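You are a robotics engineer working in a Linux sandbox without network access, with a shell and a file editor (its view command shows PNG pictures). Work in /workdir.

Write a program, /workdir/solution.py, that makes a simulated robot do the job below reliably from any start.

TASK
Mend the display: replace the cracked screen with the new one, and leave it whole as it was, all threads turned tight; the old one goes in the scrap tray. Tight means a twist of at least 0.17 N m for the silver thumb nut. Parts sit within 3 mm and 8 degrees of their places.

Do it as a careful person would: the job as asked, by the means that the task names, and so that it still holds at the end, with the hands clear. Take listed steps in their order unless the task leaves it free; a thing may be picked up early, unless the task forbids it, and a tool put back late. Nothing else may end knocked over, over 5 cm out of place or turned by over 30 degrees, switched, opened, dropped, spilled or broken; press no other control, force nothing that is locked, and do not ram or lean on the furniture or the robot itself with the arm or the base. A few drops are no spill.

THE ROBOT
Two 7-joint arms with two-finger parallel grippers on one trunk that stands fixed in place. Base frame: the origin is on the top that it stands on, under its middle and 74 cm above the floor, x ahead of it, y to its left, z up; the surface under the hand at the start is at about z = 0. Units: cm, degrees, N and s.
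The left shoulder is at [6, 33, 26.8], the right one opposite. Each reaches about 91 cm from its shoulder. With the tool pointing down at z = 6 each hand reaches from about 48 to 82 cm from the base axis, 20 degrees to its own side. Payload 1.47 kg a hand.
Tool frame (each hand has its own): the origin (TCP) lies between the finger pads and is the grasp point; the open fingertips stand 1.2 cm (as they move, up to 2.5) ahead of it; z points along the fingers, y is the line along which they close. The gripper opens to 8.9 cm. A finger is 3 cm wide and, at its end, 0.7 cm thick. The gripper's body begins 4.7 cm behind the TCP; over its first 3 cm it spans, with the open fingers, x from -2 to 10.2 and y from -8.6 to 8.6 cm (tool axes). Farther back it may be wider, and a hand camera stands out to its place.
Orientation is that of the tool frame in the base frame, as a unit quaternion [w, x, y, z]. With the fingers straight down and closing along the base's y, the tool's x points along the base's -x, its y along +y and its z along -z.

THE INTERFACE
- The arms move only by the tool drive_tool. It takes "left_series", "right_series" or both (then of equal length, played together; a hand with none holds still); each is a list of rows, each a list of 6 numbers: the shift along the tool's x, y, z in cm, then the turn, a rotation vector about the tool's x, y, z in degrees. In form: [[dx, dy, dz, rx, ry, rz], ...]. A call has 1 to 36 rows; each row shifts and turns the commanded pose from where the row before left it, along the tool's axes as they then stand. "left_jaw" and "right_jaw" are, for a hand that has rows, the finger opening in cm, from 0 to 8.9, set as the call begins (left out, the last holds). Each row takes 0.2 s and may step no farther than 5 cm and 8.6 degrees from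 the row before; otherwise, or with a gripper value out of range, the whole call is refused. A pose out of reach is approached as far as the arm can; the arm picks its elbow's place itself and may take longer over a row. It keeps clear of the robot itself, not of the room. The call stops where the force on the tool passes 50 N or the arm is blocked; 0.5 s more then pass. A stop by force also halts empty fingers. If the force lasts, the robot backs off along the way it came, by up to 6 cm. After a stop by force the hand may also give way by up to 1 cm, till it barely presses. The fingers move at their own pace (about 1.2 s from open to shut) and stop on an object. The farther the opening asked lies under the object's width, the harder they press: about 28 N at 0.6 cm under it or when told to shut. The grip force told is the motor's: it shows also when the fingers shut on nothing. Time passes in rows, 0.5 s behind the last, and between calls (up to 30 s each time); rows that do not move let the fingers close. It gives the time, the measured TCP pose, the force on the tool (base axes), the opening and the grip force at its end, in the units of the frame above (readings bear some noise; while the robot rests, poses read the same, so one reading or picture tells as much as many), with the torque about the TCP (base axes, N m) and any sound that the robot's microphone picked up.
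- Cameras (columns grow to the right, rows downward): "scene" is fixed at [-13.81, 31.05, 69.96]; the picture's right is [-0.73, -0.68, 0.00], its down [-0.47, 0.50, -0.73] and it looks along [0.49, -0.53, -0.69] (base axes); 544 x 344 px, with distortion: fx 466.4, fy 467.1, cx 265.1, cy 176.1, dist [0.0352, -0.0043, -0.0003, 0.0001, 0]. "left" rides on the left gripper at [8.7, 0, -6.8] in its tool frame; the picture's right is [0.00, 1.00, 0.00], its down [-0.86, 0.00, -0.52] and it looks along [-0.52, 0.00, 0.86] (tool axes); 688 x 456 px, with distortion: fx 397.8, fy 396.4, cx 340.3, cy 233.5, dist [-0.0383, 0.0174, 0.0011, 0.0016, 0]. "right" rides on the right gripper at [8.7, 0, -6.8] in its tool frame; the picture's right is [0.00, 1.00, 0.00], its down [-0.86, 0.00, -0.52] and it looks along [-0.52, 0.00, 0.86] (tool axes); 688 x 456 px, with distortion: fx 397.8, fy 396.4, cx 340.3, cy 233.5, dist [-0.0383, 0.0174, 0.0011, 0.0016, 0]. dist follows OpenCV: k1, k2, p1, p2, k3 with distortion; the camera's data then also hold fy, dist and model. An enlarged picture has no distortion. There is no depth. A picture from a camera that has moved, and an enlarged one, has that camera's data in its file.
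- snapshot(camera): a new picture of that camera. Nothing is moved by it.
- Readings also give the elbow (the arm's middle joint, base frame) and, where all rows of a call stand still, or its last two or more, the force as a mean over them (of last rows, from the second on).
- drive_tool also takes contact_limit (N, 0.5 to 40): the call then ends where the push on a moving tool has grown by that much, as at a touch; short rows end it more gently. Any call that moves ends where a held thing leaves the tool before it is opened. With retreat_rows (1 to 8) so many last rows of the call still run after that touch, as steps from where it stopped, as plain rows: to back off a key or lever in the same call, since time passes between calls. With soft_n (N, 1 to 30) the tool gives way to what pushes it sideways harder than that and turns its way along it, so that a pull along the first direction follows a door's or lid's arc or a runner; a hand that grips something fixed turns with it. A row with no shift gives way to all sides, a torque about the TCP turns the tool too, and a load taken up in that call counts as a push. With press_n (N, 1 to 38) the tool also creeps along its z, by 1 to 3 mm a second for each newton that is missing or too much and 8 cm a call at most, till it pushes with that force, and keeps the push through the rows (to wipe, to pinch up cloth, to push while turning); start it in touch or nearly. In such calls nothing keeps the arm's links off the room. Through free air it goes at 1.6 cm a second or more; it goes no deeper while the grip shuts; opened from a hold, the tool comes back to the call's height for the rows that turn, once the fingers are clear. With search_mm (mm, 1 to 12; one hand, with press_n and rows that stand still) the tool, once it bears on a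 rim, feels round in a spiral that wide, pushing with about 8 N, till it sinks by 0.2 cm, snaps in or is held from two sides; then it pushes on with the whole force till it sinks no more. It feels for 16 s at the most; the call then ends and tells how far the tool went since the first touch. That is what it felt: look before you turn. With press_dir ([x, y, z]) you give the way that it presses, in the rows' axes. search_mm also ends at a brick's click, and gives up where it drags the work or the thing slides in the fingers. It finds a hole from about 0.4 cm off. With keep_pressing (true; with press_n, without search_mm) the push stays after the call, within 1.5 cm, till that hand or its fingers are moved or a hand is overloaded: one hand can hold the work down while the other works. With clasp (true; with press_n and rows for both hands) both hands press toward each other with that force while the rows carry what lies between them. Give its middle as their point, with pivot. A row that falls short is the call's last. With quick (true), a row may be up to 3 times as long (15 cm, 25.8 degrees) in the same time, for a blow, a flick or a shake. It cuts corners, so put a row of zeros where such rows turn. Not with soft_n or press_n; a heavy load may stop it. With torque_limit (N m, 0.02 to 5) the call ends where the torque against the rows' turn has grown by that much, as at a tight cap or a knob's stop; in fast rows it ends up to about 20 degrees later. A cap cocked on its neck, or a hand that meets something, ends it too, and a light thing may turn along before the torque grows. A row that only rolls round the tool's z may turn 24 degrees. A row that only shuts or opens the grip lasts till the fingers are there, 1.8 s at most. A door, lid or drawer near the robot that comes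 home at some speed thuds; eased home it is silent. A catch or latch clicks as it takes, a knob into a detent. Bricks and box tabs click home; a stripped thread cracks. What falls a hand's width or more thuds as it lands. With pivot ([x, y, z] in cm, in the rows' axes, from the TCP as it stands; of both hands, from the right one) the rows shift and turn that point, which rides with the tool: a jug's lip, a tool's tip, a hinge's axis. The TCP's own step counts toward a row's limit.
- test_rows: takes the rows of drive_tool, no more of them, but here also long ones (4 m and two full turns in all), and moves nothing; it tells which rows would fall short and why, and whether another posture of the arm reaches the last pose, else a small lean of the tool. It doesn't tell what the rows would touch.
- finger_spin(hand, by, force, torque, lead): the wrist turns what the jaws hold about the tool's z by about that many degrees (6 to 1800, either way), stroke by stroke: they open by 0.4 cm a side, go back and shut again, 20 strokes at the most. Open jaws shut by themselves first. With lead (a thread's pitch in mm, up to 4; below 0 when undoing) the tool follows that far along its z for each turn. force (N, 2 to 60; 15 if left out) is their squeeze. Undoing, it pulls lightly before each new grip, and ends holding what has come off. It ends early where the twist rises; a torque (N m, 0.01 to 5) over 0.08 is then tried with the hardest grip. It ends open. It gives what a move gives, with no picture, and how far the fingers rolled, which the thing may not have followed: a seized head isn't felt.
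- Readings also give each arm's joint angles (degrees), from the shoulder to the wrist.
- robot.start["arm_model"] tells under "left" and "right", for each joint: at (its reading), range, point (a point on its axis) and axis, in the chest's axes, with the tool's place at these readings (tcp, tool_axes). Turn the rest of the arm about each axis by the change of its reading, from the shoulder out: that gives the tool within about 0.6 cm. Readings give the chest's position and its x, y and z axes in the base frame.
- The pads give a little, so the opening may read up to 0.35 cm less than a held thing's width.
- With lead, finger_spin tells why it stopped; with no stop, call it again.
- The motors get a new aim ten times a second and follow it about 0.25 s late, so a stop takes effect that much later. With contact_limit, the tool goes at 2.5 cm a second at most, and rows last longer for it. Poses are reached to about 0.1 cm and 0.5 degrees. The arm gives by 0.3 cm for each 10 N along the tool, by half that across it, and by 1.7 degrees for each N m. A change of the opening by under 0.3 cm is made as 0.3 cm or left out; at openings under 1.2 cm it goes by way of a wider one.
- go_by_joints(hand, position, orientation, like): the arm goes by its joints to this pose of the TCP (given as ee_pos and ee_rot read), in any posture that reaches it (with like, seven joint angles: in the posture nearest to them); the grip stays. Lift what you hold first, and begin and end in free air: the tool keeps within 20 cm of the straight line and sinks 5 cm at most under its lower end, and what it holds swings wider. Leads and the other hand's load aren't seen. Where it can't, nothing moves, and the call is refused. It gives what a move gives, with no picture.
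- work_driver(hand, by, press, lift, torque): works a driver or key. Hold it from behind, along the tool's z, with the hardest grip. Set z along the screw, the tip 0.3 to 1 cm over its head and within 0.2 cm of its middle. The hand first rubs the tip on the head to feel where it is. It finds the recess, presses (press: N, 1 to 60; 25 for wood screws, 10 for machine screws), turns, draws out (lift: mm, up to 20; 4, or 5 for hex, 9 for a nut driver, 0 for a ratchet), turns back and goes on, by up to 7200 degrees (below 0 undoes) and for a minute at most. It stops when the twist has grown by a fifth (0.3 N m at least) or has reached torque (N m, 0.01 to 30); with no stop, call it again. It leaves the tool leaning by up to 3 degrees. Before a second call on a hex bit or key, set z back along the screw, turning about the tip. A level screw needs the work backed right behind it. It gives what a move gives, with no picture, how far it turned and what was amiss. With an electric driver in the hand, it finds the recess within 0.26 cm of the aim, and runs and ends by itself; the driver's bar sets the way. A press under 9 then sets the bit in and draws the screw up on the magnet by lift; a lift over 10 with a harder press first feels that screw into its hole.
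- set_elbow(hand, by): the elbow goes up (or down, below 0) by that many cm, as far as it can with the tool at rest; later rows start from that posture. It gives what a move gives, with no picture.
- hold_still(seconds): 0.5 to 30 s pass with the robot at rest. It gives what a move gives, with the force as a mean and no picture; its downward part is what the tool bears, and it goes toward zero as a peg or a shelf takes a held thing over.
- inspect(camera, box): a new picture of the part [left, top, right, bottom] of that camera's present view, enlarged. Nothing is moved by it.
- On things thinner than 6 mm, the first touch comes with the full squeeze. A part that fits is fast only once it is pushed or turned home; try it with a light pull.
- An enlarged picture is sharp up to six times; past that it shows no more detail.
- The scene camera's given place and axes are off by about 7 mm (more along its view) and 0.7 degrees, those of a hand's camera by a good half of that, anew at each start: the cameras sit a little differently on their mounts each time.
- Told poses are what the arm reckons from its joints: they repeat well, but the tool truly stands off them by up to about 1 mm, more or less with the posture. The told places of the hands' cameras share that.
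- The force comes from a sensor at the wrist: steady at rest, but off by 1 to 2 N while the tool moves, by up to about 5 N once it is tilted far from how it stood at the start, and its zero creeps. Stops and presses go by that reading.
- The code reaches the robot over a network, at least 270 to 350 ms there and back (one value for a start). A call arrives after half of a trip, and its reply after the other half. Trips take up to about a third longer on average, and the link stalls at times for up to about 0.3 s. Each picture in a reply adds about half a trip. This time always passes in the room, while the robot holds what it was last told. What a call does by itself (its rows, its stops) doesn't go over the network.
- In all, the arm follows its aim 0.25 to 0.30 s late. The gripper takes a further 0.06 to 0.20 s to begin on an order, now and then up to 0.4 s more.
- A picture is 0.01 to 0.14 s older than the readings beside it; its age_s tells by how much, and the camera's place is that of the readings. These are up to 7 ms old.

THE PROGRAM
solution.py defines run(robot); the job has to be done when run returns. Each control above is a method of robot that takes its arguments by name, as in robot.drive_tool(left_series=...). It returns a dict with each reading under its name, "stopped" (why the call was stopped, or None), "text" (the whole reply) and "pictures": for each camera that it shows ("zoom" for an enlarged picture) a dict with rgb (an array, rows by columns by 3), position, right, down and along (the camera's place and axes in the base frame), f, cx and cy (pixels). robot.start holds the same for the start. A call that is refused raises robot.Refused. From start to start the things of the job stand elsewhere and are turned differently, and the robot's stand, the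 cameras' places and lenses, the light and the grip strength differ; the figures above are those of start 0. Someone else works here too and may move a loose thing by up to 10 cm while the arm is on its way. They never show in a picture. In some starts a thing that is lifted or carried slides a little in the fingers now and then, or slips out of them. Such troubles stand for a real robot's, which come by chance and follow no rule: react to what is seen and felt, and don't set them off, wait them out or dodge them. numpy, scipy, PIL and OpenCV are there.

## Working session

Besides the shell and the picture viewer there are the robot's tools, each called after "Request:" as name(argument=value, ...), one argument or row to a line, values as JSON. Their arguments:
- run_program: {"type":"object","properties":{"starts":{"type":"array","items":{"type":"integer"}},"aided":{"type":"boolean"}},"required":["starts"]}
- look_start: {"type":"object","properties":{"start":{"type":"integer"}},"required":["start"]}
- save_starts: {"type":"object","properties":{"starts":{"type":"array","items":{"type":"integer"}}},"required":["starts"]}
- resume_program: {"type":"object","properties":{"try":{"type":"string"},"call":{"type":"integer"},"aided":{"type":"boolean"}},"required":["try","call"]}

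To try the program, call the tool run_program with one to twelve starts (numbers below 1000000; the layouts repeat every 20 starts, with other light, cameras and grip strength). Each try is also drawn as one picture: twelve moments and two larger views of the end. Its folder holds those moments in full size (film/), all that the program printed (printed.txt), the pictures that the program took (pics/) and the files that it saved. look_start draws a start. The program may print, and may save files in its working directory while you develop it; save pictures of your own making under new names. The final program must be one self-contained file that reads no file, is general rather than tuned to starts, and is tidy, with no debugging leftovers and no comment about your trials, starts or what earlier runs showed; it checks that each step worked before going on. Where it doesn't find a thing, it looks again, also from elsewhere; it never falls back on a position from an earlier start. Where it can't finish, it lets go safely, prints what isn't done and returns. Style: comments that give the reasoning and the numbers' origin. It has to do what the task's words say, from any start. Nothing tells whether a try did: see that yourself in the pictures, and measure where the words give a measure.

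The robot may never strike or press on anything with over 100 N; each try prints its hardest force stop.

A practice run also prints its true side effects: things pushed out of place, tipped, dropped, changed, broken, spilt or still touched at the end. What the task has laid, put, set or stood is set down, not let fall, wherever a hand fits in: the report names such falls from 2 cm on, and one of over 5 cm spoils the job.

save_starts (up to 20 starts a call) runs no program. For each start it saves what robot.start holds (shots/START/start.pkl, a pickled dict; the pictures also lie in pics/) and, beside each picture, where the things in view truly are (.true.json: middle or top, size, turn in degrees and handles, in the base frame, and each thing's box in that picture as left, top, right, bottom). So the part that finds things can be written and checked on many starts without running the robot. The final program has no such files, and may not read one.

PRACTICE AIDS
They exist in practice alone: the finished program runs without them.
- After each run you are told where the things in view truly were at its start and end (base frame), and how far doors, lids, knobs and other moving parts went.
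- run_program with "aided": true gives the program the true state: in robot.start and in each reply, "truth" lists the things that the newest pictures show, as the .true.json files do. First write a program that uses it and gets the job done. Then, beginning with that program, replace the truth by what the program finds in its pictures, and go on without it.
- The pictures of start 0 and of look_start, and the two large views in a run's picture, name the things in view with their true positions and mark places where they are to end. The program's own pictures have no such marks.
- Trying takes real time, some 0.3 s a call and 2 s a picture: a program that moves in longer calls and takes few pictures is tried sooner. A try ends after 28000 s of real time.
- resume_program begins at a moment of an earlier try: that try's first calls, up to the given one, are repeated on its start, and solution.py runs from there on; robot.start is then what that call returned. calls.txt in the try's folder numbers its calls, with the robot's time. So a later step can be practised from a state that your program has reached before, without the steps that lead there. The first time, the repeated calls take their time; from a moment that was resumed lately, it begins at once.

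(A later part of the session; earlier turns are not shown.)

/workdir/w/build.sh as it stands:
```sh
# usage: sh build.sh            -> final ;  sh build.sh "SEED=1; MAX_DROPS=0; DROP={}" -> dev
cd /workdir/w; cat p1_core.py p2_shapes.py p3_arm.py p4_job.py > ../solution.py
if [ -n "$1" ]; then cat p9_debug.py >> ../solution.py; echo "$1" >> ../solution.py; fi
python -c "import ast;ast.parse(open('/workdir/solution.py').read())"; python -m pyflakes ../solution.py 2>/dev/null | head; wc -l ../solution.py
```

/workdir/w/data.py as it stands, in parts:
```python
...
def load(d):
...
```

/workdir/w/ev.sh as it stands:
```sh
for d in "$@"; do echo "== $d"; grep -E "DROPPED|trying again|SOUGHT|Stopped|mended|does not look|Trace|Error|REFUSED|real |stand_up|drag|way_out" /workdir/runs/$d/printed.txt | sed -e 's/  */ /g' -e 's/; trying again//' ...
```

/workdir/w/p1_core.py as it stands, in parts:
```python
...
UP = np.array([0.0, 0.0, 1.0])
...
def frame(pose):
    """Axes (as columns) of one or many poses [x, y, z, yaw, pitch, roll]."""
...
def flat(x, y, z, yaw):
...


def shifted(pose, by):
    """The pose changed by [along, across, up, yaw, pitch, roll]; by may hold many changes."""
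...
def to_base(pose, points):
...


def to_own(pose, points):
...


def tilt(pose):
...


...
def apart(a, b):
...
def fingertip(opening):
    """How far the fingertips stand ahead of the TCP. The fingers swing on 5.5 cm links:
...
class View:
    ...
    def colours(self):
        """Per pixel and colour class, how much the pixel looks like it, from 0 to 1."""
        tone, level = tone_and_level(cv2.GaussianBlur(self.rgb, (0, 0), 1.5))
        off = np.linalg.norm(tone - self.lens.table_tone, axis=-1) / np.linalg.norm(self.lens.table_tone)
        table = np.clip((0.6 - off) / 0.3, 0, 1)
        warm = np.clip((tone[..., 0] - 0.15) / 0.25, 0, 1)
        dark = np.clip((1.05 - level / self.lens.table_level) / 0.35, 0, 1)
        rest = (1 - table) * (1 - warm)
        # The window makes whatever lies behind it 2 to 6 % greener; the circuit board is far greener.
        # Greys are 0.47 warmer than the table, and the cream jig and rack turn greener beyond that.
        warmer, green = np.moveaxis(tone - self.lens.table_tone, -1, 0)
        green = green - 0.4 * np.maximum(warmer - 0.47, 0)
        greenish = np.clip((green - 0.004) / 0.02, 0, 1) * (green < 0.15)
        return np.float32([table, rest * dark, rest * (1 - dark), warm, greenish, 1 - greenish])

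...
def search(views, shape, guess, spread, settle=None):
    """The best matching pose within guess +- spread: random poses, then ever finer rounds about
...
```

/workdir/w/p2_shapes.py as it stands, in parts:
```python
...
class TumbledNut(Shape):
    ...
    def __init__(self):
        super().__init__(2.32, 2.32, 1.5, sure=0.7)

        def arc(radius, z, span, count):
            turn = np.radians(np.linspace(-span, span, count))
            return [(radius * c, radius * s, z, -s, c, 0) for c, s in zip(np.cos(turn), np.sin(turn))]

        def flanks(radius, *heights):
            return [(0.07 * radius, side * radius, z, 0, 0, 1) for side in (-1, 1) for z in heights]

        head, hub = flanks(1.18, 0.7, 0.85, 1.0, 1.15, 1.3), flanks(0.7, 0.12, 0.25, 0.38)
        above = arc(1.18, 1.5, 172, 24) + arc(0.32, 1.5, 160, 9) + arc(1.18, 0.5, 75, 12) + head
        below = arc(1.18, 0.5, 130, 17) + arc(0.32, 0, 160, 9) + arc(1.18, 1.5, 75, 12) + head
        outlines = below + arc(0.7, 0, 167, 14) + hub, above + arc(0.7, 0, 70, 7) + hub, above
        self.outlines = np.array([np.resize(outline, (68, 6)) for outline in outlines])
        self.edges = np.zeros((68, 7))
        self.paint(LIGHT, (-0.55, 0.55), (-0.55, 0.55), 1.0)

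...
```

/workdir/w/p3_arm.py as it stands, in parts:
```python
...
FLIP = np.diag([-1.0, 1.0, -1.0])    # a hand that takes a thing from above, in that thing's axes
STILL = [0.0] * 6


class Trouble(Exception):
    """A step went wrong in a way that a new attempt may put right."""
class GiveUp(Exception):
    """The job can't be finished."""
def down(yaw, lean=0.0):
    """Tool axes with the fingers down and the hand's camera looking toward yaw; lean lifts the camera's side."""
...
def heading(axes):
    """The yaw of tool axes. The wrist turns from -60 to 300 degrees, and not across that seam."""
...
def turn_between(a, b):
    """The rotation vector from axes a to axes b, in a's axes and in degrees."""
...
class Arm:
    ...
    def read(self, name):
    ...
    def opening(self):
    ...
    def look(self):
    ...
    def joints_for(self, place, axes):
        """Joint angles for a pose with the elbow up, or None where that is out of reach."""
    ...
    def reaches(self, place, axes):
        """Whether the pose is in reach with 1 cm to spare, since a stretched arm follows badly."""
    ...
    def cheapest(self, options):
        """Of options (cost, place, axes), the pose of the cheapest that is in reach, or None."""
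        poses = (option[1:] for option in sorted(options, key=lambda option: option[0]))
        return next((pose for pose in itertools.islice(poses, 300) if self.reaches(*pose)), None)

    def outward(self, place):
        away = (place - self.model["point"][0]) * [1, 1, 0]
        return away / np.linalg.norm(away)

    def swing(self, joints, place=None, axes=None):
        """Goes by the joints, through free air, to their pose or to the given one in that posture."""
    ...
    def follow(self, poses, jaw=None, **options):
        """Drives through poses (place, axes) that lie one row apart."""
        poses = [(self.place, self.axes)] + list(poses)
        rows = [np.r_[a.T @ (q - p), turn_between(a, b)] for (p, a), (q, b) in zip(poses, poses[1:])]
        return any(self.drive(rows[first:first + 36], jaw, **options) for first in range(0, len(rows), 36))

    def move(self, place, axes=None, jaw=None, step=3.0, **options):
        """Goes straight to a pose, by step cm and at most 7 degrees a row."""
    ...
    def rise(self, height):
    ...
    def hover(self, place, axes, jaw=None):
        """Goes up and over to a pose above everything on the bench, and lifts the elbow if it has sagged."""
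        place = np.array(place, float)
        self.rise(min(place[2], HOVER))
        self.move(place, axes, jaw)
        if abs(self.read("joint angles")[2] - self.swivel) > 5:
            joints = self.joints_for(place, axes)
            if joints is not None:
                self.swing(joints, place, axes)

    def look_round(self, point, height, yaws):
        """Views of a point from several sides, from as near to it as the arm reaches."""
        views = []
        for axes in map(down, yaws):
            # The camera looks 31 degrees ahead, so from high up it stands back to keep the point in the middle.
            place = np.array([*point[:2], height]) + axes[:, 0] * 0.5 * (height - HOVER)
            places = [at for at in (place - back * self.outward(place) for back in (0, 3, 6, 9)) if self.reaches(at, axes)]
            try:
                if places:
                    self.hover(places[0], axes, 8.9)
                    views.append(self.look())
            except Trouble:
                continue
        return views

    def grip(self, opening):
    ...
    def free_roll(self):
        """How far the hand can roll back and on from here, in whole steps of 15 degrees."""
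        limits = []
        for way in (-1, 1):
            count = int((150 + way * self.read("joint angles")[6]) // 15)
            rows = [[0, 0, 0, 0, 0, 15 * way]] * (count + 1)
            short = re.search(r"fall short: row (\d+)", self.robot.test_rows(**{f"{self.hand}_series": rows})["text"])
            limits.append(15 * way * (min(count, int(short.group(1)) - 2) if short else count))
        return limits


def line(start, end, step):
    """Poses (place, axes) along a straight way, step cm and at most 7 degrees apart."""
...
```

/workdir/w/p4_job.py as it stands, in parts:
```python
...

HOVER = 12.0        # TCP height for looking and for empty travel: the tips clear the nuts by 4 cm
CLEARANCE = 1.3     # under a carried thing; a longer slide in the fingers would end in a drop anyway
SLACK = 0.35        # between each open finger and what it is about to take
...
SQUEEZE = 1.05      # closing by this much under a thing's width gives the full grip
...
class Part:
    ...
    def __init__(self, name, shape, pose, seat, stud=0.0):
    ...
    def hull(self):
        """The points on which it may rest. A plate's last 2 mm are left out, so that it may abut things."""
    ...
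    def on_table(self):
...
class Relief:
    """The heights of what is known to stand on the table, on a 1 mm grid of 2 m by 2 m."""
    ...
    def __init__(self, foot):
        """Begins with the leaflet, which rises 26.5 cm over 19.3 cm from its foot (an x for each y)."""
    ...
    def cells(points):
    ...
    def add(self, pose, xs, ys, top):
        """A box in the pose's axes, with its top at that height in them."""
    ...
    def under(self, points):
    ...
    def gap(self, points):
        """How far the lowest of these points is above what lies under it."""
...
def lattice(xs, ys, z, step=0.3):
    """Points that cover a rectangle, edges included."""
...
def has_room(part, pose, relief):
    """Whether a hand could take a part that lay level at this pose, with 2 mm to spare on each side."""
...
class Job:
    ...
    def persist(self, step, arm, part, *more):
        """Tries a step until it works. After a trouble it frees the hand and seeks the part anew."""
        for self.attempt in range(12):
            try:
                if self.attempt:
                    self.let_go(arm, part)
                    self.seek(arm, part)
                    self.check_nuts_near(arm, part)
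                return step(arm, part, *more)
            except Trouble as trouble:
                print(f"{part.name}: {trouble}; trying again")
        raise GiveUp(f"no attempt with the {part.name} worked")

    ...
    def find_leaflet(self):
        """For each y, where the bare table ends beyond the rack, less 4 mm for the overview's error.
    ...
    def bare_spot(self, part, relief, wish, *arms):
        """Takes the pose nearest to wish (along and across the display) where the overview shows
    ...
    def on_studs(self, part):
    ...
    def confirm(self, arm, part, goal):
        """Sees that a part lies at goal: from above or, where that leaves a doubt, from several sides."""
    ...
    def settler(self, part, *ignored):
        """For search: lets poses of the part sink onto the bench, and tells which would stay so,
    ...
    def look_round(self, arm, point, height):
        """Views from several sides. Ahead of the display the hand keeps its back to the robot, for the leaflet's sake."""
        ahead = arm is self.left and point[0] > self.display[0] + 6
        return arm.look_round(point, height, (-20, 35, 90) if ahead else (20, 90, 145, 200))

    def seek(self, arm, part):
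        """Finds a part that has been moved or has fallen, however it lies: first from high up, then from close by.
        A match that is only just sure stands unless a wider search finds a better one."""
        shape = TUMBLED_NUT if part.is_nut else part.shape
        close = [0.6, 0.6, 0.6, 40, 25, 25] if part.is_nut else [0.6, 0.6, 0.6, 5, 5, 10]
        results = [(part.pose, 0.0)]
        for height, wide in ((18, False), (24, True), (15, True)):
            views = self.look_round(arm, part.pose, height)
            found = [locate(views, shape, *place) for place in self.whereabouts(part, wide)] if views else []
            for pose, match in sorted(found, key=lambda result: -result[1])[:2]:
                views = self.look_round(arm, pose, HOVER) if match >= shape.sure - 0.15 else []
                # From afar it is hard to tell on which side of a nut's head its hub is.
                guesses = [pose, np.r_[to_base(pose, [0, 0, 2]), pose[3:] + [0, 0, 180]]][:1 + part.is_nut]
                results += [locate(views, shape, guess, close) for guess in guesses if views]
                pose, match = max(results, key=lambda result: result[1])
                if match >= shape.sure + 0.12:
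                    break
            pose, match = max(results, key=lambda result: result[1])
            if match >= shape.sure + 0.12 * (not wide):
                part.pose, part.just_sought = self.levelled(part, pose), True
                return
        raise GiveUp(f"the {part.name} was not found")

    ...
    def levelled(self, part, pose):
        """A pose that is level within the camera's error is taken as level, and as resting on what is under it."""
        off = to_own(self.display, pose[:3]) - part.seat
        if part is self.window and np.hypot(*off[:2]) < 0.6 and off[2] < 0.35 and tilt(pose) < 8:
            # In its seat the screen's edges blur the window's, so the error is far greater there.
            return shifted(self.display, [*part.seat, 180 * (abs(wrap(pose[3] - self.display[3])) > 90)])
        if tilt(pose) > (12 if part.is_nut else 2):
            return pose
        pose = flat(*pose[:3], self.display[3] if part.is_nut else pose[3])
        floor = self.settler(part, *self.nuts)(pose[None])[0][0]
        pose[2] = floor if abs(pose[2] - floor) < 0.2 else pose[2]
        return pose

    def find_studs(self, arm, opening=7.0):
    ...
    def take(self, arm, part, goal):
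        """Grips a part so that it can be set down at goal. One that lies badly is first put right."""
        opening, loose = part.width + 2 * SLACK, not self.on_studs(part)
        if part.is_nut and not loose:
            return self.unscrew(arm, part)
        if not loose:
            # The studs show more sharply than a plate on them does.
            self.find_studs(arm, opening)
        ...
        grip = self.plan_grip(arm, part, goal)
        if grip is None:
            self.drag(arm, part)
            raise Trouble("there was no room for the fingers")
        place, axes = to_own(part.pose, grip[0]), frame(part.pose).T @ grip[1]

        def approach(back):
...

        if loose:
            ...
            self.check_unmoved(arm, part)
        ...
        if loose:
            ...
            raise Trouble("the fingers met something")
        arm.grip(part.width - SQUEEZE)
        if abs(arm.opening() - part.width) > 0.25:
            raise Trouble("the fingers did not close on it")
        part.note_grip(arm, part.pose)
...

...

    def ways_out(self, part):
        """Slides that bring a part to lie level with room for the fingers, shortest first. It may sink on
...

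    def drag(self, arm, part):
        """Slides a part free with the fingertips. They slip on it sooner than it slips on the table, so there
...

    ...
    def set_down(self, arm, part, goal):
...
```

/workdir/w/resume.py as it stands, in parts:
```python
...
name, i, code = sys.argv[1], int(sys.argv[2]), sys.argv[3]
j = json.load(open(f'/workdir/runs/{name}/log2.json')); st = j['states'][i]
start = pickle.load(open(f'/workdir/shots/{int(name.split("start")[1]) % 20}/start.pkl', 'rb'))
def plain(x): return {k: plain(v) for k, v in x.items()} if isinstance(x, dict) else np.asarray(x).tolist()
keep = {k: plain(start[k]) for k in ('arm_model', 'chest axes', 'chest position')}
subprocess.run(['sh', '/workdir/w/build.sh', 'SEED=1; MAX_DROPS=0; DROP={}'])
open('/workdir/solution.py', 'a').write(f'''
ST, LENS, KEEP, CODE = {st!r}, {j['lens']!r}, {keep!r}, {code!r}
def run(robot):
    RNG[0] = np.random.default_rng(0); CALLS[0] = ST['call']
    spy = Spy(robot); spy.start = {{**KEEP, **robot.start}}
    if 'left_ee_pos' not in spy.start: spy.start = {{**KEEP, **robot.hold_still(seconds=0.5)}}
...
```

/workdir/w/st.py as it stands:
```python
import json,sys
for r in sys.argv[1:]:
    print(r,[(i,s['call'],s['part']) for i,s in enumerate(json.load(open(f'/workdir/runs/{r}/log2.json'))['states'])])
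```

```bash
cd /workdir/w; cp p4_job.py p4_v4.py; cp p3_arm.py p3_v4.py; python - <<'E'
def sub(f, a, b):
    s = open(f).read(); assert s.count(a) == 1, (f, a, s.count(a)); open(f, 'w').write(s.replace(a, b))
sub('p1_core.py', '''        # The window makes whatever lies behind it 2 to 6 % greener; the circuit board is far greener.
        # Greys are 0.47 warmer than the table, and the cream jig and rack turn greener beyond that.
        warmer, green = np.moveaxis(tone - self.lens.table_tone, -1, 0)
        green = green - 0.4 * np.maximum(warmer - 0.47, 0)
''', '''        # The window makes whatever lies behind it 2 to 6 % greener; the circuit board is far greener.
        # Greys are 0.47 warmer than the table. Through the window the table looks halfway to grey,
        # which counts as much; the cream jig and rack lie beyond grey and are green of themselves.
        warmer, green = np.moveaxis(tone - self.lens.table_tone, -1, 0)
        green = green + np.interp(warmer, [0.04, 0.2, 0.43, 0.47, 1.47], [0, 0.02, 0, 0, -0.4])
''')
sub('p2_shapes.py', 'super().__init__(2.32, 2.32, 1.5, sure=0.7)', 'super().__init__(2.32, 2.32, 1.5, sure=0.8)')
sub('p3_arm.py', '''        poses = (option[1:] for option in sorted(options, key=lambda option: option[0]))
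        return next((pose for pose in itertools.islice(poses, 300) if self.reaches(*pose)), None)

    def outward(self, place):
        away = (place - self.model["point"][0]) * [1, 1, 0]
        return away / np.linalg.norm(away)
''', '''        for _, place, axes in sorted(options, key=lambda option: option[0])[:300]:
            above = np.array([*place[:2], max(place[2], HOVER)]), down(heading(axes))
            if self.reaches(place, axes) and self.way_to(above, (place, axes)):
                return place, axes
        return None

    def outward(self, place, mirrored=False):
        """The level direction from this arm's shoulder, or from the other's, to a place."""
        away = (place - self.model["point"][0] * [1, -1 if mirrored else 1, 1]) * [1, 1, 0]
        return away / np.linalg.norm(away)

    def rows(self, poses):
        poses = [(self.place, self.axes)] + list(poses)
        return [np.r_[a.T @ (q - p), turn_between(a, b)] for (p, a), (q, b) in zip(poses, poses[1:])]

    def free_rows(self, rows):
        """How many of the rows the arm could follow before it met the robot or a joint's limit."""
        text = self.robot.test_rows(**{f"{self.hand}_series": np.asarray(rows, float).tolist()})["text"]
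        short = re.search(r"fall short: row (\\d+)", text)
        return int(short.group(1)) - 1 if short else len(rows)

    def way_to(self, *stops):
        """Poses a row apart that lead through the stops (place, axes), or None where the arm would fall short.
        Close to the other arm's foot there is no room to turn, so there the hand first steps 8 cm aside."""
        start = np.array([*self.place[:2], max(self.place[2], min(stops[0][0][2], HOVER))]), self.axes
        aside = start[0] + 8 * self.outward(self.place, mirrored=True)
        for detour in ([], [(aside, self.axes), (aside, stops[0][1])]):
            corners = [start, *detour, *stops]
            way = [start] * (start[0][2] > self.place[2] + 0.3)
            way = line((self.place, self.axes), start, 3) if way else []
            way += [pose for a, b in zip(corners, corners[1:]) for pose in line(a, b, 3)]
            rows = self.rows(way[::-1][::len(way) // 36 + 1][::-1])
            if self.free_rows(rows) == len(rows):
                return way
        return None
''')
sub('p3_arm.py', '''        poses = [(self.place, self.axes)] + list(poses)
        rows = [np.r_[a.T @ (q - p), turn_between(a, b)] for (p, a), (q, b) in zip(poses, poses[1:])]
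        return any(''', '''        rows = self.rows(poses)
        return any(''')
sub('p3_arm.py', '''        self.rise(min(place[2], HOVER))
        self.move(place, axes, jaw)
        if abs(self.read("joint angles")[2] - self.swivel) > 5:
            joints = self.joints_for(place, axes)
            if joints is not None:
                self.swing(joints, place, axes)
''', '''        self.rise(min(place[2], HOVER))
        way = self.way_to((place, axes))
        if way is None:
            raise Trouble("the arm finds no way there")
        self.follow(way, jaw)
        joints = self.joints_for(place, axes) if abs(self.read("joint angles")[2] - self.swivel) > 5 else None
        if joints is not None:
            with contextlib.suppress(self.robot.Refused):
                self.swing(joints, place, axes)
''')
sub('p3_arm.py', '''        """Views of a point from several sides, from as near to it as the arm reaches."""
        views = []
        for axes in map(down, yaws):
            # The camera looks 31 degrees ahead, so from high up it stands back to keep the point in the middle.
            place = np.array([*point[:2], height]) + axes[:, 0] * 0.5 * (height - HOVER)
            places = [at for at in (place - back * self.outward(place) for back in (0, 3, 6, 9)) if self.reaches(at, axes)]
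            try:
                if places:
                    self.hover(places[0], axes, 8.9)
                    views.append(self.look())
            except Trouble:
                continue
        return views
''', '''        """Views of a point from several sides, from as near to it as the arm gets."""
        views = []
        for axes in map(down, yaws):
            # The camera looks 31 degrees ahead, so from high up it stands back to keep the point in the middle.
            place = np.array([*point[:2], height]) + axes[:, 0] * 0.5 * (height - HOVER)
            easier = -self.outward(place), self.outward(place, mirrored=True)
            pose = self.cheapest([(0, place, axes)] + [(by, place + by * way, axes) for by in (3, 6, 9) for way in easier])
            with contextlib.suppress(Trouble):
                if pose is not None:
                    self.hover(*pose, 8.9)
                    views.append(self.look())
        return views
''')
sub('p3_arm.py', '''            rows = [[0, 0, 0, 0, 0, 15 * way]] * (count + 1)
            short = re.search(r"fall short: row (\\d+)", self.robot.test_rows(**{f"{self.hand}_series": rows})["text"])
            limits.append(15 * way * (min(count, int(short.group(1)) - 2) if short else count))
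''', '''            limits.append(15 * way * (self.free_rows([[0, 0, 0, 0, 0, 15 * way]] * (count + 1)) - 1))
''')
sub('p3_arm.py', '''            way = [start] * (start[0][2] > self.place[2] + 0.3)
            way = line((self.place, self.axes), start, 3) if way else []
            way += [pose for a, b in zip(corners, corners[1:]) for pose in line(a, b, 3)]
''', '''            way = [pose for a, b in zip(corners, corners[1:]) for pose in line(a, b, 3)]
''')
sub('p3_arm.py', '''STILL = [0.0] * 6
''', '''STILL = [0.0] * 6
HOVER = 12.0    # TCP height for looking and for empty travel: the tips clear the nuts by 4 cm
''')
sub('p4_job.py', '''HOVER = 12.0        # TCP height for looking and for empty travel: the tips clear the nuts by 4 cm
''', '')
sub('p4_job.py', '''        """Views from several sides. Ahead of the display the hand keeps its back to the robot, for the leaflet's sake."""
        ahead = arm is self.left and point[0] > self.display[0] + 6
        return arm.look_round(point, height, (-20, 35, 90) if ahead else (20, 90, 145, 200))
''', '''        """Views from several sides. For the leaflet's sake the hand stays 4 cm short of its foot,
        and ahead of the display it keeps its camera on the robot's side."""
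        point = [min(point[0], self.leaflet[Relief.cells(point)[1]] - 4), point[1]]
        ahead = arm is self.left and point[0] > self.display[0] + 6
        return arm.look_round(point, height, (-20, 35, 90) if ahead else (20, 90, 145, 200))
''')
sub('p4_job.py', 'if match >= shape.sure - 0.15 else []', 'if match >= 0.78 * shape.sure else []')
sub('p4_job.py', '''        arm.grip(part.width - SQUEEZE)
        if abs(arm.opening() - part.width) > 0.25:
''', '''        if part is self.window and part.on_table():
            # Only tips that all but touch the table catch so thin a plate, and they reach out as they close.
            arm.move(arm.place - 0.7 * UP, step=0.1, contact_limit=2.5)
            arm.move(arm.place + (fingertip(part.width) - fingertip(opening) + 0.03) * UP)
        arm.grip(part.width - SQUEEZE)
        if abs(arm.opening() - part.width) > 0.25:
''')
s = open('p4_job.py').read()
a, b = s.index('    def ways_out(self, part):'), s.index('    def drag(self, arm, part):')
s = s[:a] + '''    def clear_nuts(self, arm, part):
        """Moves the waiting nuts out of the way of a plate that has to be slid free."""
        for nut in self.nuts:
            if not part.is_nut and not self.on_studs(nut) and apart(nut.pose, part.pose) < 12:
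                relief = self.relief(nut)
                relief.add(flat(*part.pose[:4]), (-12, 12), (-7, 7), 0.1)
                self.parking[nut] = self.bare_spot(nut, relief, [-11, 0], arm)
                self.persist(self.lay, arm, nut, self.parking[nut])

    def ways_out(self, part):
        """Slides that bring a part to lie level with room for the fingers, shortest first.
        It may sink on the way but not climb."""
        shifts = lattice((-12, 12), (0, 0) if part.on_table() else (-9, 9), 0, 0.5) @ frame(flat(*part.pose[:4])).T
        shifts = np.array(sorted(shifts[np.linalg.norm(shifts, axis=1) > 0.9], key=np.linalg.norm))
        ends = flat(*part.pose[:4]) + np.c_[shifts, 0 * shifts]
        ends[:, 2], stays = self.settler(part)(ends)
        relief, below = self.relief(part), to_base(part.pose, part.hull())
        below = below[below[:, 2] > relief.under(below) - 0.25]    # the rest touch already
        stations = (0, -3.5, 3.5) if part.on_table() and not part.is_nut else (0,)
        for shift, end in zip(shifts[stays], ends[stays]):
            if (relief.gap(below + np.linspace([0, 0, 0], shift, 25)[:, None]).min() > -0.25
                    and any(has_room(part, shifted(end, [along]), relief) for along in stations)):
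                yield shift

''' + s[b:]
open('p4_job.py', 'w').write(s)
sub('p4_job.py', '''        if grip is None:
            self.drag(arm, part)
''', '''        if grip is None:
            self.clear_nuts(arm, part)
            self.drag(arm, part)
''')
E
grep -n "def way_to" -A16 p3_arm.py; python t21.py | cut -c1-20,100- | awk 'NR%3==0'
```

```text
106:    def way_to(self, *stops):
107-        """Poses a row apart that lead through the stops (place, axes), or None where the arm would fall short.
108-        Close to the other arm's foot there is no room to turn, so there the hand first steps 8 cm aside."""
109-        start = np.array([*self.place[:2], max(self.place[2], min(stops[0][0][2], HOVER))]), self.axes
110-        aside = start[0] + 8 * self.outward(self.place, mirrored=True)
111-        for detour in ([], [(aside, self.axes), (aside, stops[0][1])]):
112-            corners = [start, *detour, *stops]
113-            way = [pose for a, b in zip(corners, corners[1:]) for pose in line(a, b, 3)]
114-            rows = self.rows(way[::-1][::len(way) // 36 + 1][::-1])
115-            if self.free_rows(rows) == len(rows):
116-                return way
117-        return None
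118-
119-    def swing(self, joints, place=None, axes=None):
120-        """Goes by the joints, through free air, to their pose or to the given one in that posture."""
121-        if place is None:
122-            place, axes = self.forward(np.array(joints))
040_start17 6 share 83 0.86]
041_start17 4 share 87 0.88]
042_start17 7 share 0.75 0.97]
042_start17 11 share.78 0.99]
044_start17 11 share.75 0.97]
047_start17 1 share .86]
```

```bash
cd /workdir/w; python - <<'E'
def sub(f, a, b):
    s = open(f).read(); assert s.count(a) == 1, (f, a, s.count(a)); open(f, 'w').write(s.replace(a, b))
s = open('p4_job.py').read()
a, b = s.index('    def clear_nuts(self'), s.index('    def ways_out(self, part):')
s = s[:a] + '''    def make_room(self, arm, part):
        """Moves a waiting nut away from a plate that can't be gripped or, if none is near, slides the part free."""
        level = flat(*part.pose[:4])
        for nut in self.nuts:
            if not part.is_nut and not self.on_studs(nut) and (np.abs(to_own(level, nut.pose[:3])[:2]) < [12, 7]).all():
                relief = self.relief(nut)
                relief.add(level, (-12, 12), (-7, 7), 1.0)
                self.parking[nut] = self.bare_spot(nut, relief, [-11, -3], arm, self.left)
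                return self.persist(self.lay, arm, nut, self.parking[nut])
        return self.drag(arm, part)

''' + s[b:]
open('p4_job.py', 'w').write(s)
sub('p4_job.py', '''            self.clear_nuts(arm, part)
            self.drag(arm, part)
''', '''            self.make_room(arm, part)
''')
sub('p4_job.py', 'for self.attempt in range(12):', 'for self.attempt in range(15):')
E
cat > rec.txt <<'E'
arm.rise(HOVER); arm.hover([28, -8, 14], down(90)); arm.rise(33); arm.hover([38, -14, 33], down(180))
job.overview = arm.look(); job.leaflet = job.find_leaflet(); arm.hover([28, -8, 33], down(90))
goal = job.parking[part]
def step(arm, part):
    if not job.attempt: raise Trouble('resumed')
    job.take(arm, part, goal); job.set_down(arm, part, goal); job.confirm(arm, part, goal); print('RECOVERED')
job.persist(step, arm, part)
E
python st.py 035_start17 035_start2 035_start0; python resume.py 035_start17 0 "$(cat rec.txt)"
```

```text
035_start17 [(0, 110, 'bezel'), (1, 198, 'window'), (2, 256, 'window'), (3, 313, 'window')]
035_start2 [(0, 119, 'window'), (1, 179, 'window'), (2, 240, 'window'), (3, 302, 'window')]
035_start0 [(0, 169, 'window'), (1, 202, 'window')]
1653 ../solution.py
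resume 035_start17 110 bezel
```

```bash
cd /workdir/w; cat > resume2.py <<'E'
# usage: python resume2.py "code" RUN:idx ...  -> writes solution.py for all these states, prints the calls to resume from
import sys, json, pickle, subprocess, numpy as np
code = sys.argv[1]; cases = []
def plain(x): return {k: plain(v) for k, v in x.items()} if isinstance(x, dict) else np.asarray(x).tolist()
for a in sys.argv[2:]:
    name, i = a.split(':'); j = json.load(open(f'/workdir/runs/{name}/log2.json')); st = j['states'][int(i)]
    start = pickle.load(open(f'/workdir/shots/{int(name.split("start")[1]) % 20}/start.pkl', 'rb'))
    t = [float(l.split()[1]) for l in open(f'/workdir/runs/{name}/calls.txt') if l.split()[0] == str(st['call'])][0]
    cases.append((t, st, j['lens'], {k: plain(start[k]) for k in ('arm_model', 'chest axes', 'chest position')}))
    print('resume', name, st['call'], st['part'], t)
subprocess.run(['sh', '/workdir/w/build.sh', 'SEED=1; MAX_DROPS=0; DROP={}'])
src = open('/workdir/w/resume.py').read()
body = src[src.index('def run(robot):'):src.index("''')")].replace('{{', '{').replace('}}', '}')
body = body.replace('def run(robot):\n', "def run(robot):\n    _, ST, LENS, KEEP = min(CASES, key=lambda c: abs(c[0] - robot.start['t']))\n")
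open('/workdir/solution.py', 'a').write(f'\nCASES, CODE = {cases!r}, {code!r}\n' + body)
E
python resume2.py "$(cat rec.txt)" 035_start17:1 035_start2:0 035_start2:3 035_start0:1; python -c "import ast;ast.parse(open('/workdir/solution.py').read())"
```

```text
1653 ../solution.py
resume 035_start17 198 window 477.2
resume 035_start2 119 window 303.2
resume 035_start2 302 window 840.5
resume 035_start0 202 window 476.1
```

Request:
resume_program(
  try="035_start17",
  call=198,
  aided=true,
)

```text
start 17: the program ran to its end; ended at 865 s after 199 calls; force stops 0; side effects: none; picture: runs/048_start17/film.png
truly, at the start (base frame, cm): new screen middle [20.5, 5.5, 1.6], turned -87.0 degrees; clear cover window middle [23.0, -14.0, 3.2], turned -90.0 degrees; black front bezel middle [23.0, -14.0, 3.8], turned -90.0 degrees; silver thumb nut middle [23.0, -8.4, 4.9], turned -90.0 degrees; silver thumb nut middle [23.0, -19.6, 4.9], turned -90.0 degrees; cracked screen middle [23.0, -14.0, 2.6], turned -90.0 degrees; scrap tray top [26.5, -34.0, 0.4], turned -90.0 degrees; scrap tray middle [26.5, -34.0, 1.1], turned -90.0 degrees; display leaflet middle [49.4, -23.3, 13.3], turned -95.0 degrees; panel back case middle [23.0, -14.0, 2.9], turned -90.0 degrees; black stop cap middle [36.5, 22.5, 0.9], turned -90.0 degrees; yellow die spring middle [30.5, 22.5, 1.9], turned -90.0 degrees
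truly, at the end (base frame, cm): new screen middle [23.1, -14.1, 2.6], turned -90.0 degrees; clear cover window middle [30.2, -9.9, 0.2], turned -90.0 degrees; black front bezel middle [35.5, 5.4, 1.6], turned -91.0 degrees; silver thumb nut middle [30.2, -25.0, 0.8], turned 97.0 degrees; silver thumb nut middle [25.8, -25.0, 0.8], turned 22.0 degrees; cracked screen middle [26.5, -34.0, 0.8], turned 1.0 degrees; scrap tray top [26.5, -34.0, 0.4], turned -90.0 degrees; panel back case middle [23.0, -14.0, 2.9], turned -90.0 degrees; display leaflet middle [49.4, -23.3, 13.3], turned -95.0 degrees; scrap tray middle [26.5, -34.0, 1.1], turned -90.0 degrees
                                                                                                                                                                                                                                                                                                                                                                                                                                                                                                                                                                                                                                                                                                                                                                                                                                                                                                                                                                                                                                                                                                                                                                                                                                                                                                                                                                                                                                                                                                                                                                                                                                                                                                                                                                                                     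                                                                                                                                                                                                                                                                                                                                                                                                                                                                                                                                                                                                                                                                                                                                                                                             .
```

Request:
resume_program(
  try="035_start2",
  call=119,
  aided=true,
)

```text
start 2: the program ran to its end; ended at 1317 s after 532 calls; force stops 0; side effects: none; picture: runs/049_start2/film.png
truly, at the start (base frame, cm): new screen middle [25.5, 0.5, 1.6], turned -87.0 degrees; clear cover window middle [28.0, -19.0, 3.2], turned -90.0 degrees; black front bezel middle [28.0, -19.0, 3.8], turned -90.0 degrees; silver thumb nut middle [28.0, -13.4, 4.9], turned -90.0 degrees; silver thumb nut middle [28.0, -24.6, 4.9], turned -90.0 degrees; cracked screen middle [28.0, -19.0, 2.6], turned -90.0 degrees; scrap tray top [31.5, -39.0, 0.4], turned -90.0 degrees; display leaflet middle [56.4, -24.3, 13.3], turned -87.0 degrees; scrap tray middle [31.5, -39.0, 1.1], turned -90.0 degrees; black stop cap middle [41.5, 17.5, 0.9], turned -90.0 degrees; panel back case middle [28.0, -19.0, 2.9], turned -90.0 degrees; yellow die spring middle [35.5, 17.5, 1.9], turned -90.0 degrees; pilot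 punch middle [28.9, 15.6, 1.8], turned -90.0 degrees; black stop cap middle [41.5, 24.0, 0.9], turned -90.0 degrees
truly, at the end (base frame, cm): new screen middle [25.5, 0.5, 1.6], turned -87.0 degrees; clear cover window middle [32.9, 0.4, 1.4], turned -90.0 degrees; black front bezel middle [40.5, 0.6, 1.6], turned -90.0 degrees; silver thumb nut middle [35.9, -13.3, 0.8], turned 23.0 degrees; silver thumb nut middle [31.5, -30.1, 0.8], turned 22.0 degrees; cracked screen middle [27.9, -19.0, 2.6], turned -90.0 degrees; scrap tray top [31.5, -39.0, 0.4], turned -90.0 degrees; pilot punch middle [28.9, 15.6, 1.8], turned -90.0 degrees; yellow die spring middle [35.5, 17.5, 1.9], turned -90.0 degrees; square punch middle [28.9, 19.6, 1.8], turned -90.0 degrees; steel dowel middle [23.9, 17.6, 2.0], turned -90.0 degrees; black stop cap middle [41.5, 17.5, 0.9], turned -90.0 degrees; yellow die spring middle [35.5, 24.0, 1.9], turned -90.0 degrees; window punch middle [28.9, 24.2, 1.8], turned -90.0 degrees; black stop cap middle [41.5, 24.0, 0.9], turned -90.0 degrees; panel back case middle [28.0, -18.9, 2.9], turned -90.0 degrees
                                                                                                                                                                                                                                                                                                                                                                                                                                                                                                                                                                                                                                                                                                                                                                                                                                                                                                                                                                                                                                                                                                                                                                                                                                                                                           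                                                                                                                                                                                                                                                                                                                                                                                                                                                                                                                                                                                                                                                                                                                                                                                                                                                                                                                                                                                                                                                                                                                                                                                                                                                                                                       .
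```

Request:
resume_program(
  try="035_start2",
  call=302,
  aided=true,
)

```text
start 2: the program ran to its end; ended at 1284 s after 231 calls; force stops 0; side effects: none; picture: runs/050_start2/film.png
truly, at the start (base frame, cm): new screen middle [25.5, 0.5, 1.6], turned -87.0 degrees; clear cover window middle [28.0, -19.0, 3.2], turned -90.0 degrees; black front bezel middle [28.0, -19.0, 3.8], turned -90.0 degrees; silver thumb nut middle [28.0, -13.4, 4.9], turned -90.0 degrees; silver thumb nut middle [28.0, -24.6, 4.9], turned -90.0 degrees; cracked screen middle [28.0, -19.0, 2.6], turned -90.0 degrees; scrap tray top [31.5, -39.0, 0.4], turned -90.0 degrees; display leaflet middle [56.4, -24.3, 13.3], turned -87.0 degrees; scrap tray middle [31.5, -39.0, 1.1], turned -90.0 degrees; black stop cap middle [41.5, 17.5, 0.9], turned -90.0 degrees; panel back case middle [28.0, -19.0, 2.9], turned -90.0 degrees; yellow die spring middle [35.5, 17.5, 1.9], turned -90.0 degrees; pilot punch middle [28.9, 15.6, 1.8], turned -90.0 degrees; black stop cap middle [41.5, 24.0, 0.9], turned -90.0 degrees
truly, at the end (base frame, cm): new screen middle [25.5, 0.5, 1.6], turned -87.0 degrees; clear cover window middle [32.8, 0.5, 1.4], turned -90.0 degrees; black front bezel middle [40.5, 0.6, 1.6], turned -90.0 degrees; silver thumb nut middle [35.9, -13.3, 0.8], turned 23.0 degrees; silver thumb nut middle [31.5, -30.1, 0.8], turned 22.0 degrees; cracked screen middle [27.9, -19.1, 2.6], turned -90.0 degrees; scrap tray top [31.5, -39.0, 0.4], turned -90.0 degrees; pilot punch middle [28.9, 15.6, 1.8], turned -90.0 degrees; yellow die spring middle [35.5, 17.5, 1.9], turned -90.0 degrees; square punch middle [28.9, 19.6, 1.8], turned -90.0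 degrees; steel dowel middle [23.9, 17.6, 2.0], turned -90.0 degrees; black stop cap middle [41.5, 17.5, 0.9], turned -90.0 degrees; yellow die spring middle [35.5, 24.0, 1.9], turned -90.0 degrees; window punch middle [28.9, 24.2, 1.8], turned -90.0 degrees; black stop cap middle [41.5, 24.0, 0.9], turned -90.0 degrees; panel back case middle [28.0, -19.0, 2.9], turned -90.0 degrees
                                                                                                                                                                                                                                                                                                                                                                                                                                                                                                                                                                                                                                                                                                                                                                                                                                                                                                                                                                                                                                                                                                                                                                                                                                                                                                                                                                                                                                                                                                                                                                                                                                                                                                                                                                                                                                                                                                                                                                                                                                                                                             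                                                                                                                                                                                                                                                                                                                                                                                                                                                                                                     .
```

Request:
resume_program(
  try="035_start0",
  call=202,
  aided=true,
)

```text
start 0: the program ran to its end; ended at 781 s after 158 calls; force stops 0; side effects: none; picture: runs/051_start0/film.png
truly, at the start (base frame, cm): new screen middle [25.5, 5.5, 1.6], turned -87.0 degrees; clear cover window middle [28.0, -14.0, 3.2], turned -90.0 degrees; black front bezel middle [28.0, -14.0, 3.8], turned -90.0 degrees; silver thumb nut middle [28.0, -8.4, 4.9], turned -90.0 degrees; silver thumb nut middle [28.0, -19.6, 4.9], turned -90.0 degrees; cracked screen middle [28.0, -14.0, 2.6], turned -90.0 degrees; scrap tray top [31.5, -34.0, 0.4], turned -90.0 degrees; scrap tray middle [31.5, -34.0, 1.1], turned -90.0 degrees; panel back case middle [28.0, -14.0, 2.9], turned -90.0 degrees; display leaflet middle [59.6, -19.3, 13.3], turned -95.0 degrees; yellow die spring middle [35.5, 22.5, 1.9], turned -90.0 degrees; black stop cap middle [41.5, 22.5, 0.9], turned -90.0 degrees; black stop cap middle [41.5, 29.0, 0.9], turned -90.0 degrees
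truly, at the end (base frame, cm): new screen middle [27.9, -14.0, 2.6], turned -90.0 degrees; clear cover window middle [32.8, 5.5, 1.4], turned -90.0 degrees; black front bezel middle [40.5, 5.5, 1.6], turned -90.0 degrees; silver thumb nut middle [30.9, -25.0, 0.8], turned 68.0 degrees; silver thumb nut middle [35.9, -19.6, 0.8], turned 23.0 degrees; cracked screen middle [31.5, -33.0, 0.8], turned 0.0 degrees; scrap tray top [31.5, -34.0, 0.4], turned -90.0 degrees; pilot punch middle [28.9, 20.6, 1.8], turned -90.0 degrees; yellow die spring middle [35.5, 22.5, 1.9], turned -90.0 degrees; square punch middle [28.9, 24.6, 1.8], turned -90.0 degrees; black stop cap middle [41.5, 22.5, 0.9], turned -90.0 degrees; panel back case middle [27.9, -14.0, 2.9], turned -90.0 degrees; steel dowel middle [23.9, 27.4, 2.0], turned -90.0 degrees; yellow die spring middle [35.5, 29.0, 1.9], turned -90.0 degrees; window punch middle [28.9, 29.2, 1.8], turned -90.0 degrees; black stop cap middle [41.5, 29.0, 0.9], turned -90.0 degrees
                                                                                                                                                                                                                                                                                                                                                                                                                                                                                                                                                                                                                                                                                                                                                                                                                                                                                                                                                                                                                                                                                                                                                                                                                                                                                                                                                                                                                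                                                                                                                                                                                                                                                                                                                                                                                                                                                                                                                                                                                                                                                                                                                                                                                                                                                                                                                                                                                                                                                                                                                                                                                  .
```

```bash
cd /workdir/runs; sed -i 's/drag|way_out/drag|way_out|RECOVERED|out of reach|GiveUp/' ../w/ev.sh; sh ../w/ev.sh 048* 049* 050* 051*
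```

```text
== 048_start17
window: resumed
 t563 c245 SOUGHT window EST [ 27.01 -10.25 1.95] yaw 92 tilt 41 TRUE [27.1, -10.2, 2.0] yaw -88.0 tilt 40
window: there was no room for the fingers
 t673 c302 SOUGHT window EST [ 27.01 -10.25 1.96] yaw 92 tilt 41 TRUE [27.1, -10.2, 2.0] yaw -88.0 tilt 40
window: there was no room for the fingers
 t784 c360 SOUGHT window EST [ 27. -10.25 1.95] yaw 92 tilt 41 TRUE [27.1, -10.2, 2.0] yaw -88.0 tilt 40
 way_out [5. 0.18 0. ]
 t812 c369 drag window 
window: there was no room for the fingers
 t864 c397 SOUGHT window EST [30.2 -9.97 0.16] yaw 90 tilt 2 TRUE [30.2, -9.9, 0.2] yaw -90.0 tilt 0
Traceback (most recent call last):
 File "solution.py", line 1315, in drag
 raise GiveUp(f"the {part.name} lies where the fingers can't take it")
<run_path>.GiveUp: the window lies where the fingers can't take it
== 049_start2
window: resumed
 t389 c168 SOUGHT window EST [ 23.48 -16. 1.91] yaw 90 tilt 39 TRUE [23.6, -16.0, 1.9] yaw -90.0 tilt 39
 way_out [-4.5 -0. 0. ]
 t422 c178 drag window 
window: there was no room for the fingers
 t496 c220 SOUGHT window EST [ 20.64 -16.19 0.29] yaw 90 tilt 4 TRUE [20.8, -16.2, 0.2] yaw -90.0 tilt 0
 way_out [-1.5 -0. 0. ]
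 t521 c229 drag window 
window: there was no room for the fingers
 REFUSED go_by_joints it found no way there; nothing moved
 t589 c271 SOUGHT window EST [ 20.64 -16.18 0.29] yaw 90 tilt 4 TRUE [20.8, -16.2, 0.2] yaw -90.0 tilt 0
 way_out [-1.5 -0. 0. ]
 t613 c280 drag window 
window: there was no room for the fingers
 REFUSED go_by_joints it found no way there; nothing moved
 t684 c323 SOUGHT window EST [ 20.64 -16.19 0.28] yaw 90 tilt 4 TRUE [20.8, -16.2, 0.2] yaw -90.0 tilt 0
 way_out [-1.5 -0. 0. ]
 t708 c332 drag window 
window: there was no room for the fingers
 REFUSED go_by_joints it found no way there; nothing moved
 t778 c376 SOUGHT window EST [ 20.65 -16.19 0.26] yaw 90 tilt 3 TRUE [20.8, -16.2, 0.2] yaw -90.0 tilt 0
 way_out [-1.5 -0. 0. ]
 t804 c385 drag window 
window: there was no room for the fingers
 REFUSED go_by_joints it found no way there; nothing moved
 t875 c429 SOUGHT window EST [ 20.65 -16.18 0.29] yaw 90 tilt 4 TRUE [20.8, -16.2, 0.2] yaw -90.0 tilt 0
 way_out [-1.5 -0. 0. ]
 t903 c438 drag window 
window: there was no room for the fingers
 REFUSED go_by_joints it found no way there; nothing moved
 t973 c480 SOUGHT window EST [ 20.63 -16.18 0.29] yaw 90 tilt 4 TRUE [20.8, -16.2, 0.2] yaw -90.0 tilt 0
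 way_out [-1.5 -0. 0. ]
 t999 c489 drag window 
window: there was no room for the fingers
 REFUSED go_by_joints it found no way there; nothing moved
 t1073 c531 SOUGHT window EST [ 20.64 -16.18 0.29] yaw 90 tilt 4 TRUE [20.8, -16.2, 0.2] yaw -90.0 tilt 0
 way_out [-1.5 -0. 0. ]
 t1100 c540 drag window 
window: there was no room for the fingers
 REFUSED go_by_joints it found no way there; nothing moved
 t1174 c583 SOUGHT window EST [ 20.73 -16.2 0.2 ] yaw 90 tilt 0 TRUE [20.8, -16.2, 0.2] yaw -90.0 tilt 0
 way_out [-0. 3.5 0. ]
 t1207 c593 drag window 
window: there was no room for the fingers
 t1279 c632 SOUGHT window EST [ 20.7 -12.94 0.2 ] yaw 90 tilt 0 TRUE [20.8, -12.9, 0.2] yaw -90.0 tilt 0
RECOVERED
== 050_start2
window: resumed
 t929 c350 SOUGHT window EST [ 24.5 -16.53 2.31] yaw 90 tilt 50 TRUE [24.6, -16.5, 2.3] yaw -90.0 tilt 50
 way_out [-5.5 -0.01 0. ]
 t964 c359 drag window 
window: there was no room for the fingers
 t1041 c406 SOUGHT window EST [ 20.64 -17.08 0.26] yaw 90 tilt 4 TRUE [20.8, -17.1, 0.2] yaw -90.0 tilt 0
 way_out [-1.5 0. 0. ]
 t1069 c415 drag window 
window: there was no room for the fingers
 t1138 c461 SOUGHT window EST [ 20.74 -17.09 0.2 ] yaw 90 tilt 0 TRUE [20.8, -17.1, 0.2] yaw -90.0 tilt 0
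 way_out [0.02 4.5 0. ]
 t1175 c474 drag window 
window: there was no room for the fingers
 t1246 c513 SOUGHT window EST [ 20.65 -12.84 0.2 ] yaw 90 tilt 0 TRUE [20.8, -12.8, 0.2] yaw -90.0 tilt 0
RECOVERED
== 051_start0
window: resumed
 t557 c248 SOUGHT window EST [31.35 -6.31 2.03] yaw 118 tilt 42 TRUE [31.4, -6.3, 2.0] yaw -62.0 tilt 41
window: there was no room for the fingers
 t669 c306 SOUGHT window EST [31.35 -6.3 2.03] yaw 118 tilt 42 TRUE [31.4, -6.3, 2.0] yaw -62.0 tilt 41
 way_out [5.59 0.13 0. ]
 t704 c316 drag window 
window: there was no room for the fingers
 t752 c344 SOUGHT window EST [36.74 -5.7 0.5 ] yaw 124 tilt 0 TRUE [36.8, -5.7, 0.4] yaw -56.0 tilt 1
RECOVERED
```

```bash
cd /workdir/w; python - <<'E'
def sub(f, a, b):
    s = open(f).read(); assert s.count(a) == 1, (f, a, s.count(a)); open(f, 'w').write(s.replace(a, b))
sub('p4_job.py', '''        if tilt(pose) > (12 if part.is_nut else 2):
            return pose
        pose = flat(*pose[:3], self.display[3] if part.is_nut else pose[3])
        floor = self.settler(part, *self.nuts)(pose[None])[0][0]
        pose[2] = floor if abs(pose[2] - floor) < 0.2 else pose[2]
        return pose
''', '''        level = flat(*pose[:3], self.display[3] if part.is_nut else pose[3])
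        floor = self.settler(part, *self.nuts)(level[None])[0][0]
        rests = abs(pose[2] - floor) < 0.18
        level[2] = floor if rests else pose[2]
        # The edge of a thing beside it can tilt a plate's fit by 4 degrees, but hardly lifts its middle.
        return level if tilt(pose) < (12 if part.is_nut else 5.5 if rests else 2) else pose
''')
sub('p4_job.py', '''            raise GiveUp(f"the {part.name} lies where the fingers can't take it")''', '''            raise Trouble("it lies where the fingers can't take it")''')
E
python resume2.py "$(cat rec.txt)" 035_start17:1 035_start17:2 035_start17:3
```

```text
1653 ../solution.py
resume 035_start17 198 window 477.2
resume 035_start17 256 window 652.6
resume 035_start17 313 window 827.4
```

Request:
resume_program(
  try="035_start17",
  call=198,
  aided=true,
)

```text
start 17: the program ran to its end; ended at 1483 s after 489 calls; force stops 0; side effects: none; picture: runs/052_start17/film.png
truly, at the start (base frame, cm): new screen middle [20.5, 5.5, 1.6], turned -87.0 degrees; clear cover window middle [23.0, -14.0, 3.2], turned -90.0 degrees; black front bezel middle [23.0, -14.0, 3.8], turned -90.0 degrees; silver thumb nut middle [23.0, -8.4, 4.9], turned -90.0 degrees; silver thumb nut middle [23.0, -19.6, 4.9], turned -90.0 degrees; cracked screen middle [23.0, -14.0, 2.6], turned -90.0 degrees; scrap tray top [26.5, -34.0, 0.4], turned -90.0 degrees; scrap tray middle [26.5, -34.0, 1.1], turned -90.0 degrees; display leaflet middle [49.4, -23.3, 13.3], turned -95.0 degrees; panel back case middle [23.0, -14.0, 2.9], turned -90.0 degrees; black stop cap middle [36.5, 22.5, 0.9], turned -90.0 degrees; yellow die spring middle [30.5, 22.5, 1.9], turned -90.0 degrees
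truly, at the end (base frame, cm): new screen middle [23.1, -14.1, 2.6], turned -90.0 degrees; clear cover window middle [30.2, -9.8, 0.2], turned -90.0 degrees; black front bezel middle [35.5, 5.4, 1.6], turned -91.0 degrees; silver thumb nut middle [30.3, -25.0, 0.8], turned 112.0 degrees; silver thumb nut middle [25.8, -25.0, 0.8], turned 22.0 degrees; cracked screen middle [26.5, -34.0, 0.8], turned 1.0 degrees; scrap tray top [26.5, -34.0, 0.4], turned -90.0 degrees; panel back case middle [23.1, -14.0, 2.9], turned -90.0 degrees; display leaflet middle [49.4, -23.3, 13.3], turned -95.0 degrees; scrap tray middle [26.5, -34.0, 1.1], turned -90.0 degrees
                                                                                                                                                                                                                                                                                                                                                                                                                                                                                                                                                                                                                                                                                                                                                                                                                                                                                                                                                                                                                                                                                                                                                                                                                                                                                                                                                                                                                                                                                                                                                                                                                                                                                                                                                                                                    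                                                                                                                                                                                                                                                                                                                                                                                                                                                                                                                                                                                                                                                                                                                                                                                              .
```

```bash
cd /workdir/runs; sh ../w/ev.sh 052*; cd ../w; sh build.sh "SEED=1; MAX_DROPS=0; DROP={}"
```

```text
== 052_start17
window: resumed
 t560 c245 SOUGHT window EST [ 27.02 -10.25 1.95] yaw 92 tilt 41 TRUE [27.1, -10.2, 2.0] yaw -88.0 tilt 40
window: there was no room for the fingers
 t671 c304 SOUGHT window EST [ 27.01 -10.25 1.95] yaw 92 tilt 41 TRUE [27.1, -10.2, 2.0] yaw -88.0 tilt 40
window: there was no room for the fingers
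 t783 c362 SOUGHT window EST [ 27.02 -10.25 1.97] yaw 92 tilt 41 TRUE [27.1, -10.2, 2.0] yaw -88.0 tilt 40
 way_out [5. 0.17 0. ]
 t810 c370 drag window 
window: there was no room for the fingers
 t862 c399 SOUGHT window EST [30.1 -9.9 0.2] yaw 90 tilt 0 TRUE [30.2, -9.8, 0.2] yaw -90.0 tilt 0
window: it lies where the fingers can't take it
 t924 c427 SOUGHT window EST [30.11 -9.9 0.2 ] yaw 90 tilt 0 TRUE [30.2, -9.8, 0.2] yaw -90.0 tilt 0
window: it lies where the fingers can't take it
 t988 c456 SOUGHT window EST [30.21 -9.91 0.2 ] yaw 90 tilt 0 TRUE [30.2, -9.8, 0.2] yaw -90.0 tilt 0
window: it lies where the fingers can't take it
 t1053 c485 SOUGHT window EST [30.18 -9.91 0.2 ] yaw 90 tilt 0 TRUE [30.2, -9.8, 0.2] yaw -90.0 tilt 0
window: it lies where the fingers can't take it
 t1114 c514 SOUGHT window EST [30.17 -9.9 0.2 ] yaw 90 tilt 0 TRUE [30.2, -9.8, 0.2] yaw -90.0 tilt 0
window: it lies where the fingers can't take it
 t1179 c543 SOUGHT window EST [30.07 -9.9 0.2 ] yaw 90 tilt 0 TRUE [30.2, -9.8, 0.2] yaw -90.0 tilt 0
window: it lies where the fingers can't take it
 t1237 c571 SOUGHT window EST [30.09 -9.9 0.2 ] yaw 90 tilt 0 TRUE [30.2, -9.8, 0.2] yaw -90.0 tilt 0
window: it lies where the fingers can't take it
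 t1299 c600 SOUGHT window EST [30.16 -9.9 0.2 ] yaw 90 tilt 0 TRUE [30.2, -9.8, 0.2] yaw -90.0 tilt 0
window: it lies where the fingers can't take it
 t1359 c629 SOUGHT window EST [30.08 -9.88 0.2 ] yaw 90 tilt 0 TRUE [30.2, -9.8, 0.2] yaw -90.0 tilt 0
window: it lies where the fingers can't take it
 t1420 c658 SOUGHT window EST [30.09 -9.9 0.2 ] yaw 90 tilt 0 TRUE [30.2, -9.8, 0.2] yaw -90.0 tilt 0
window: it lies where the fingers can't take it
 t1482 c687 SOUGHT window EST [30.14 -9.9 0.2 ] yaw 90 tilt 0 TRUE [30.2, -9.8, 0.2] yaw -90.0 tilt 0
window: it lies where the fingers can't take it
Traceback (most recent call last):
<run_path>.GiveUp: no attempt with the window worked
1653 ../solution.py
```

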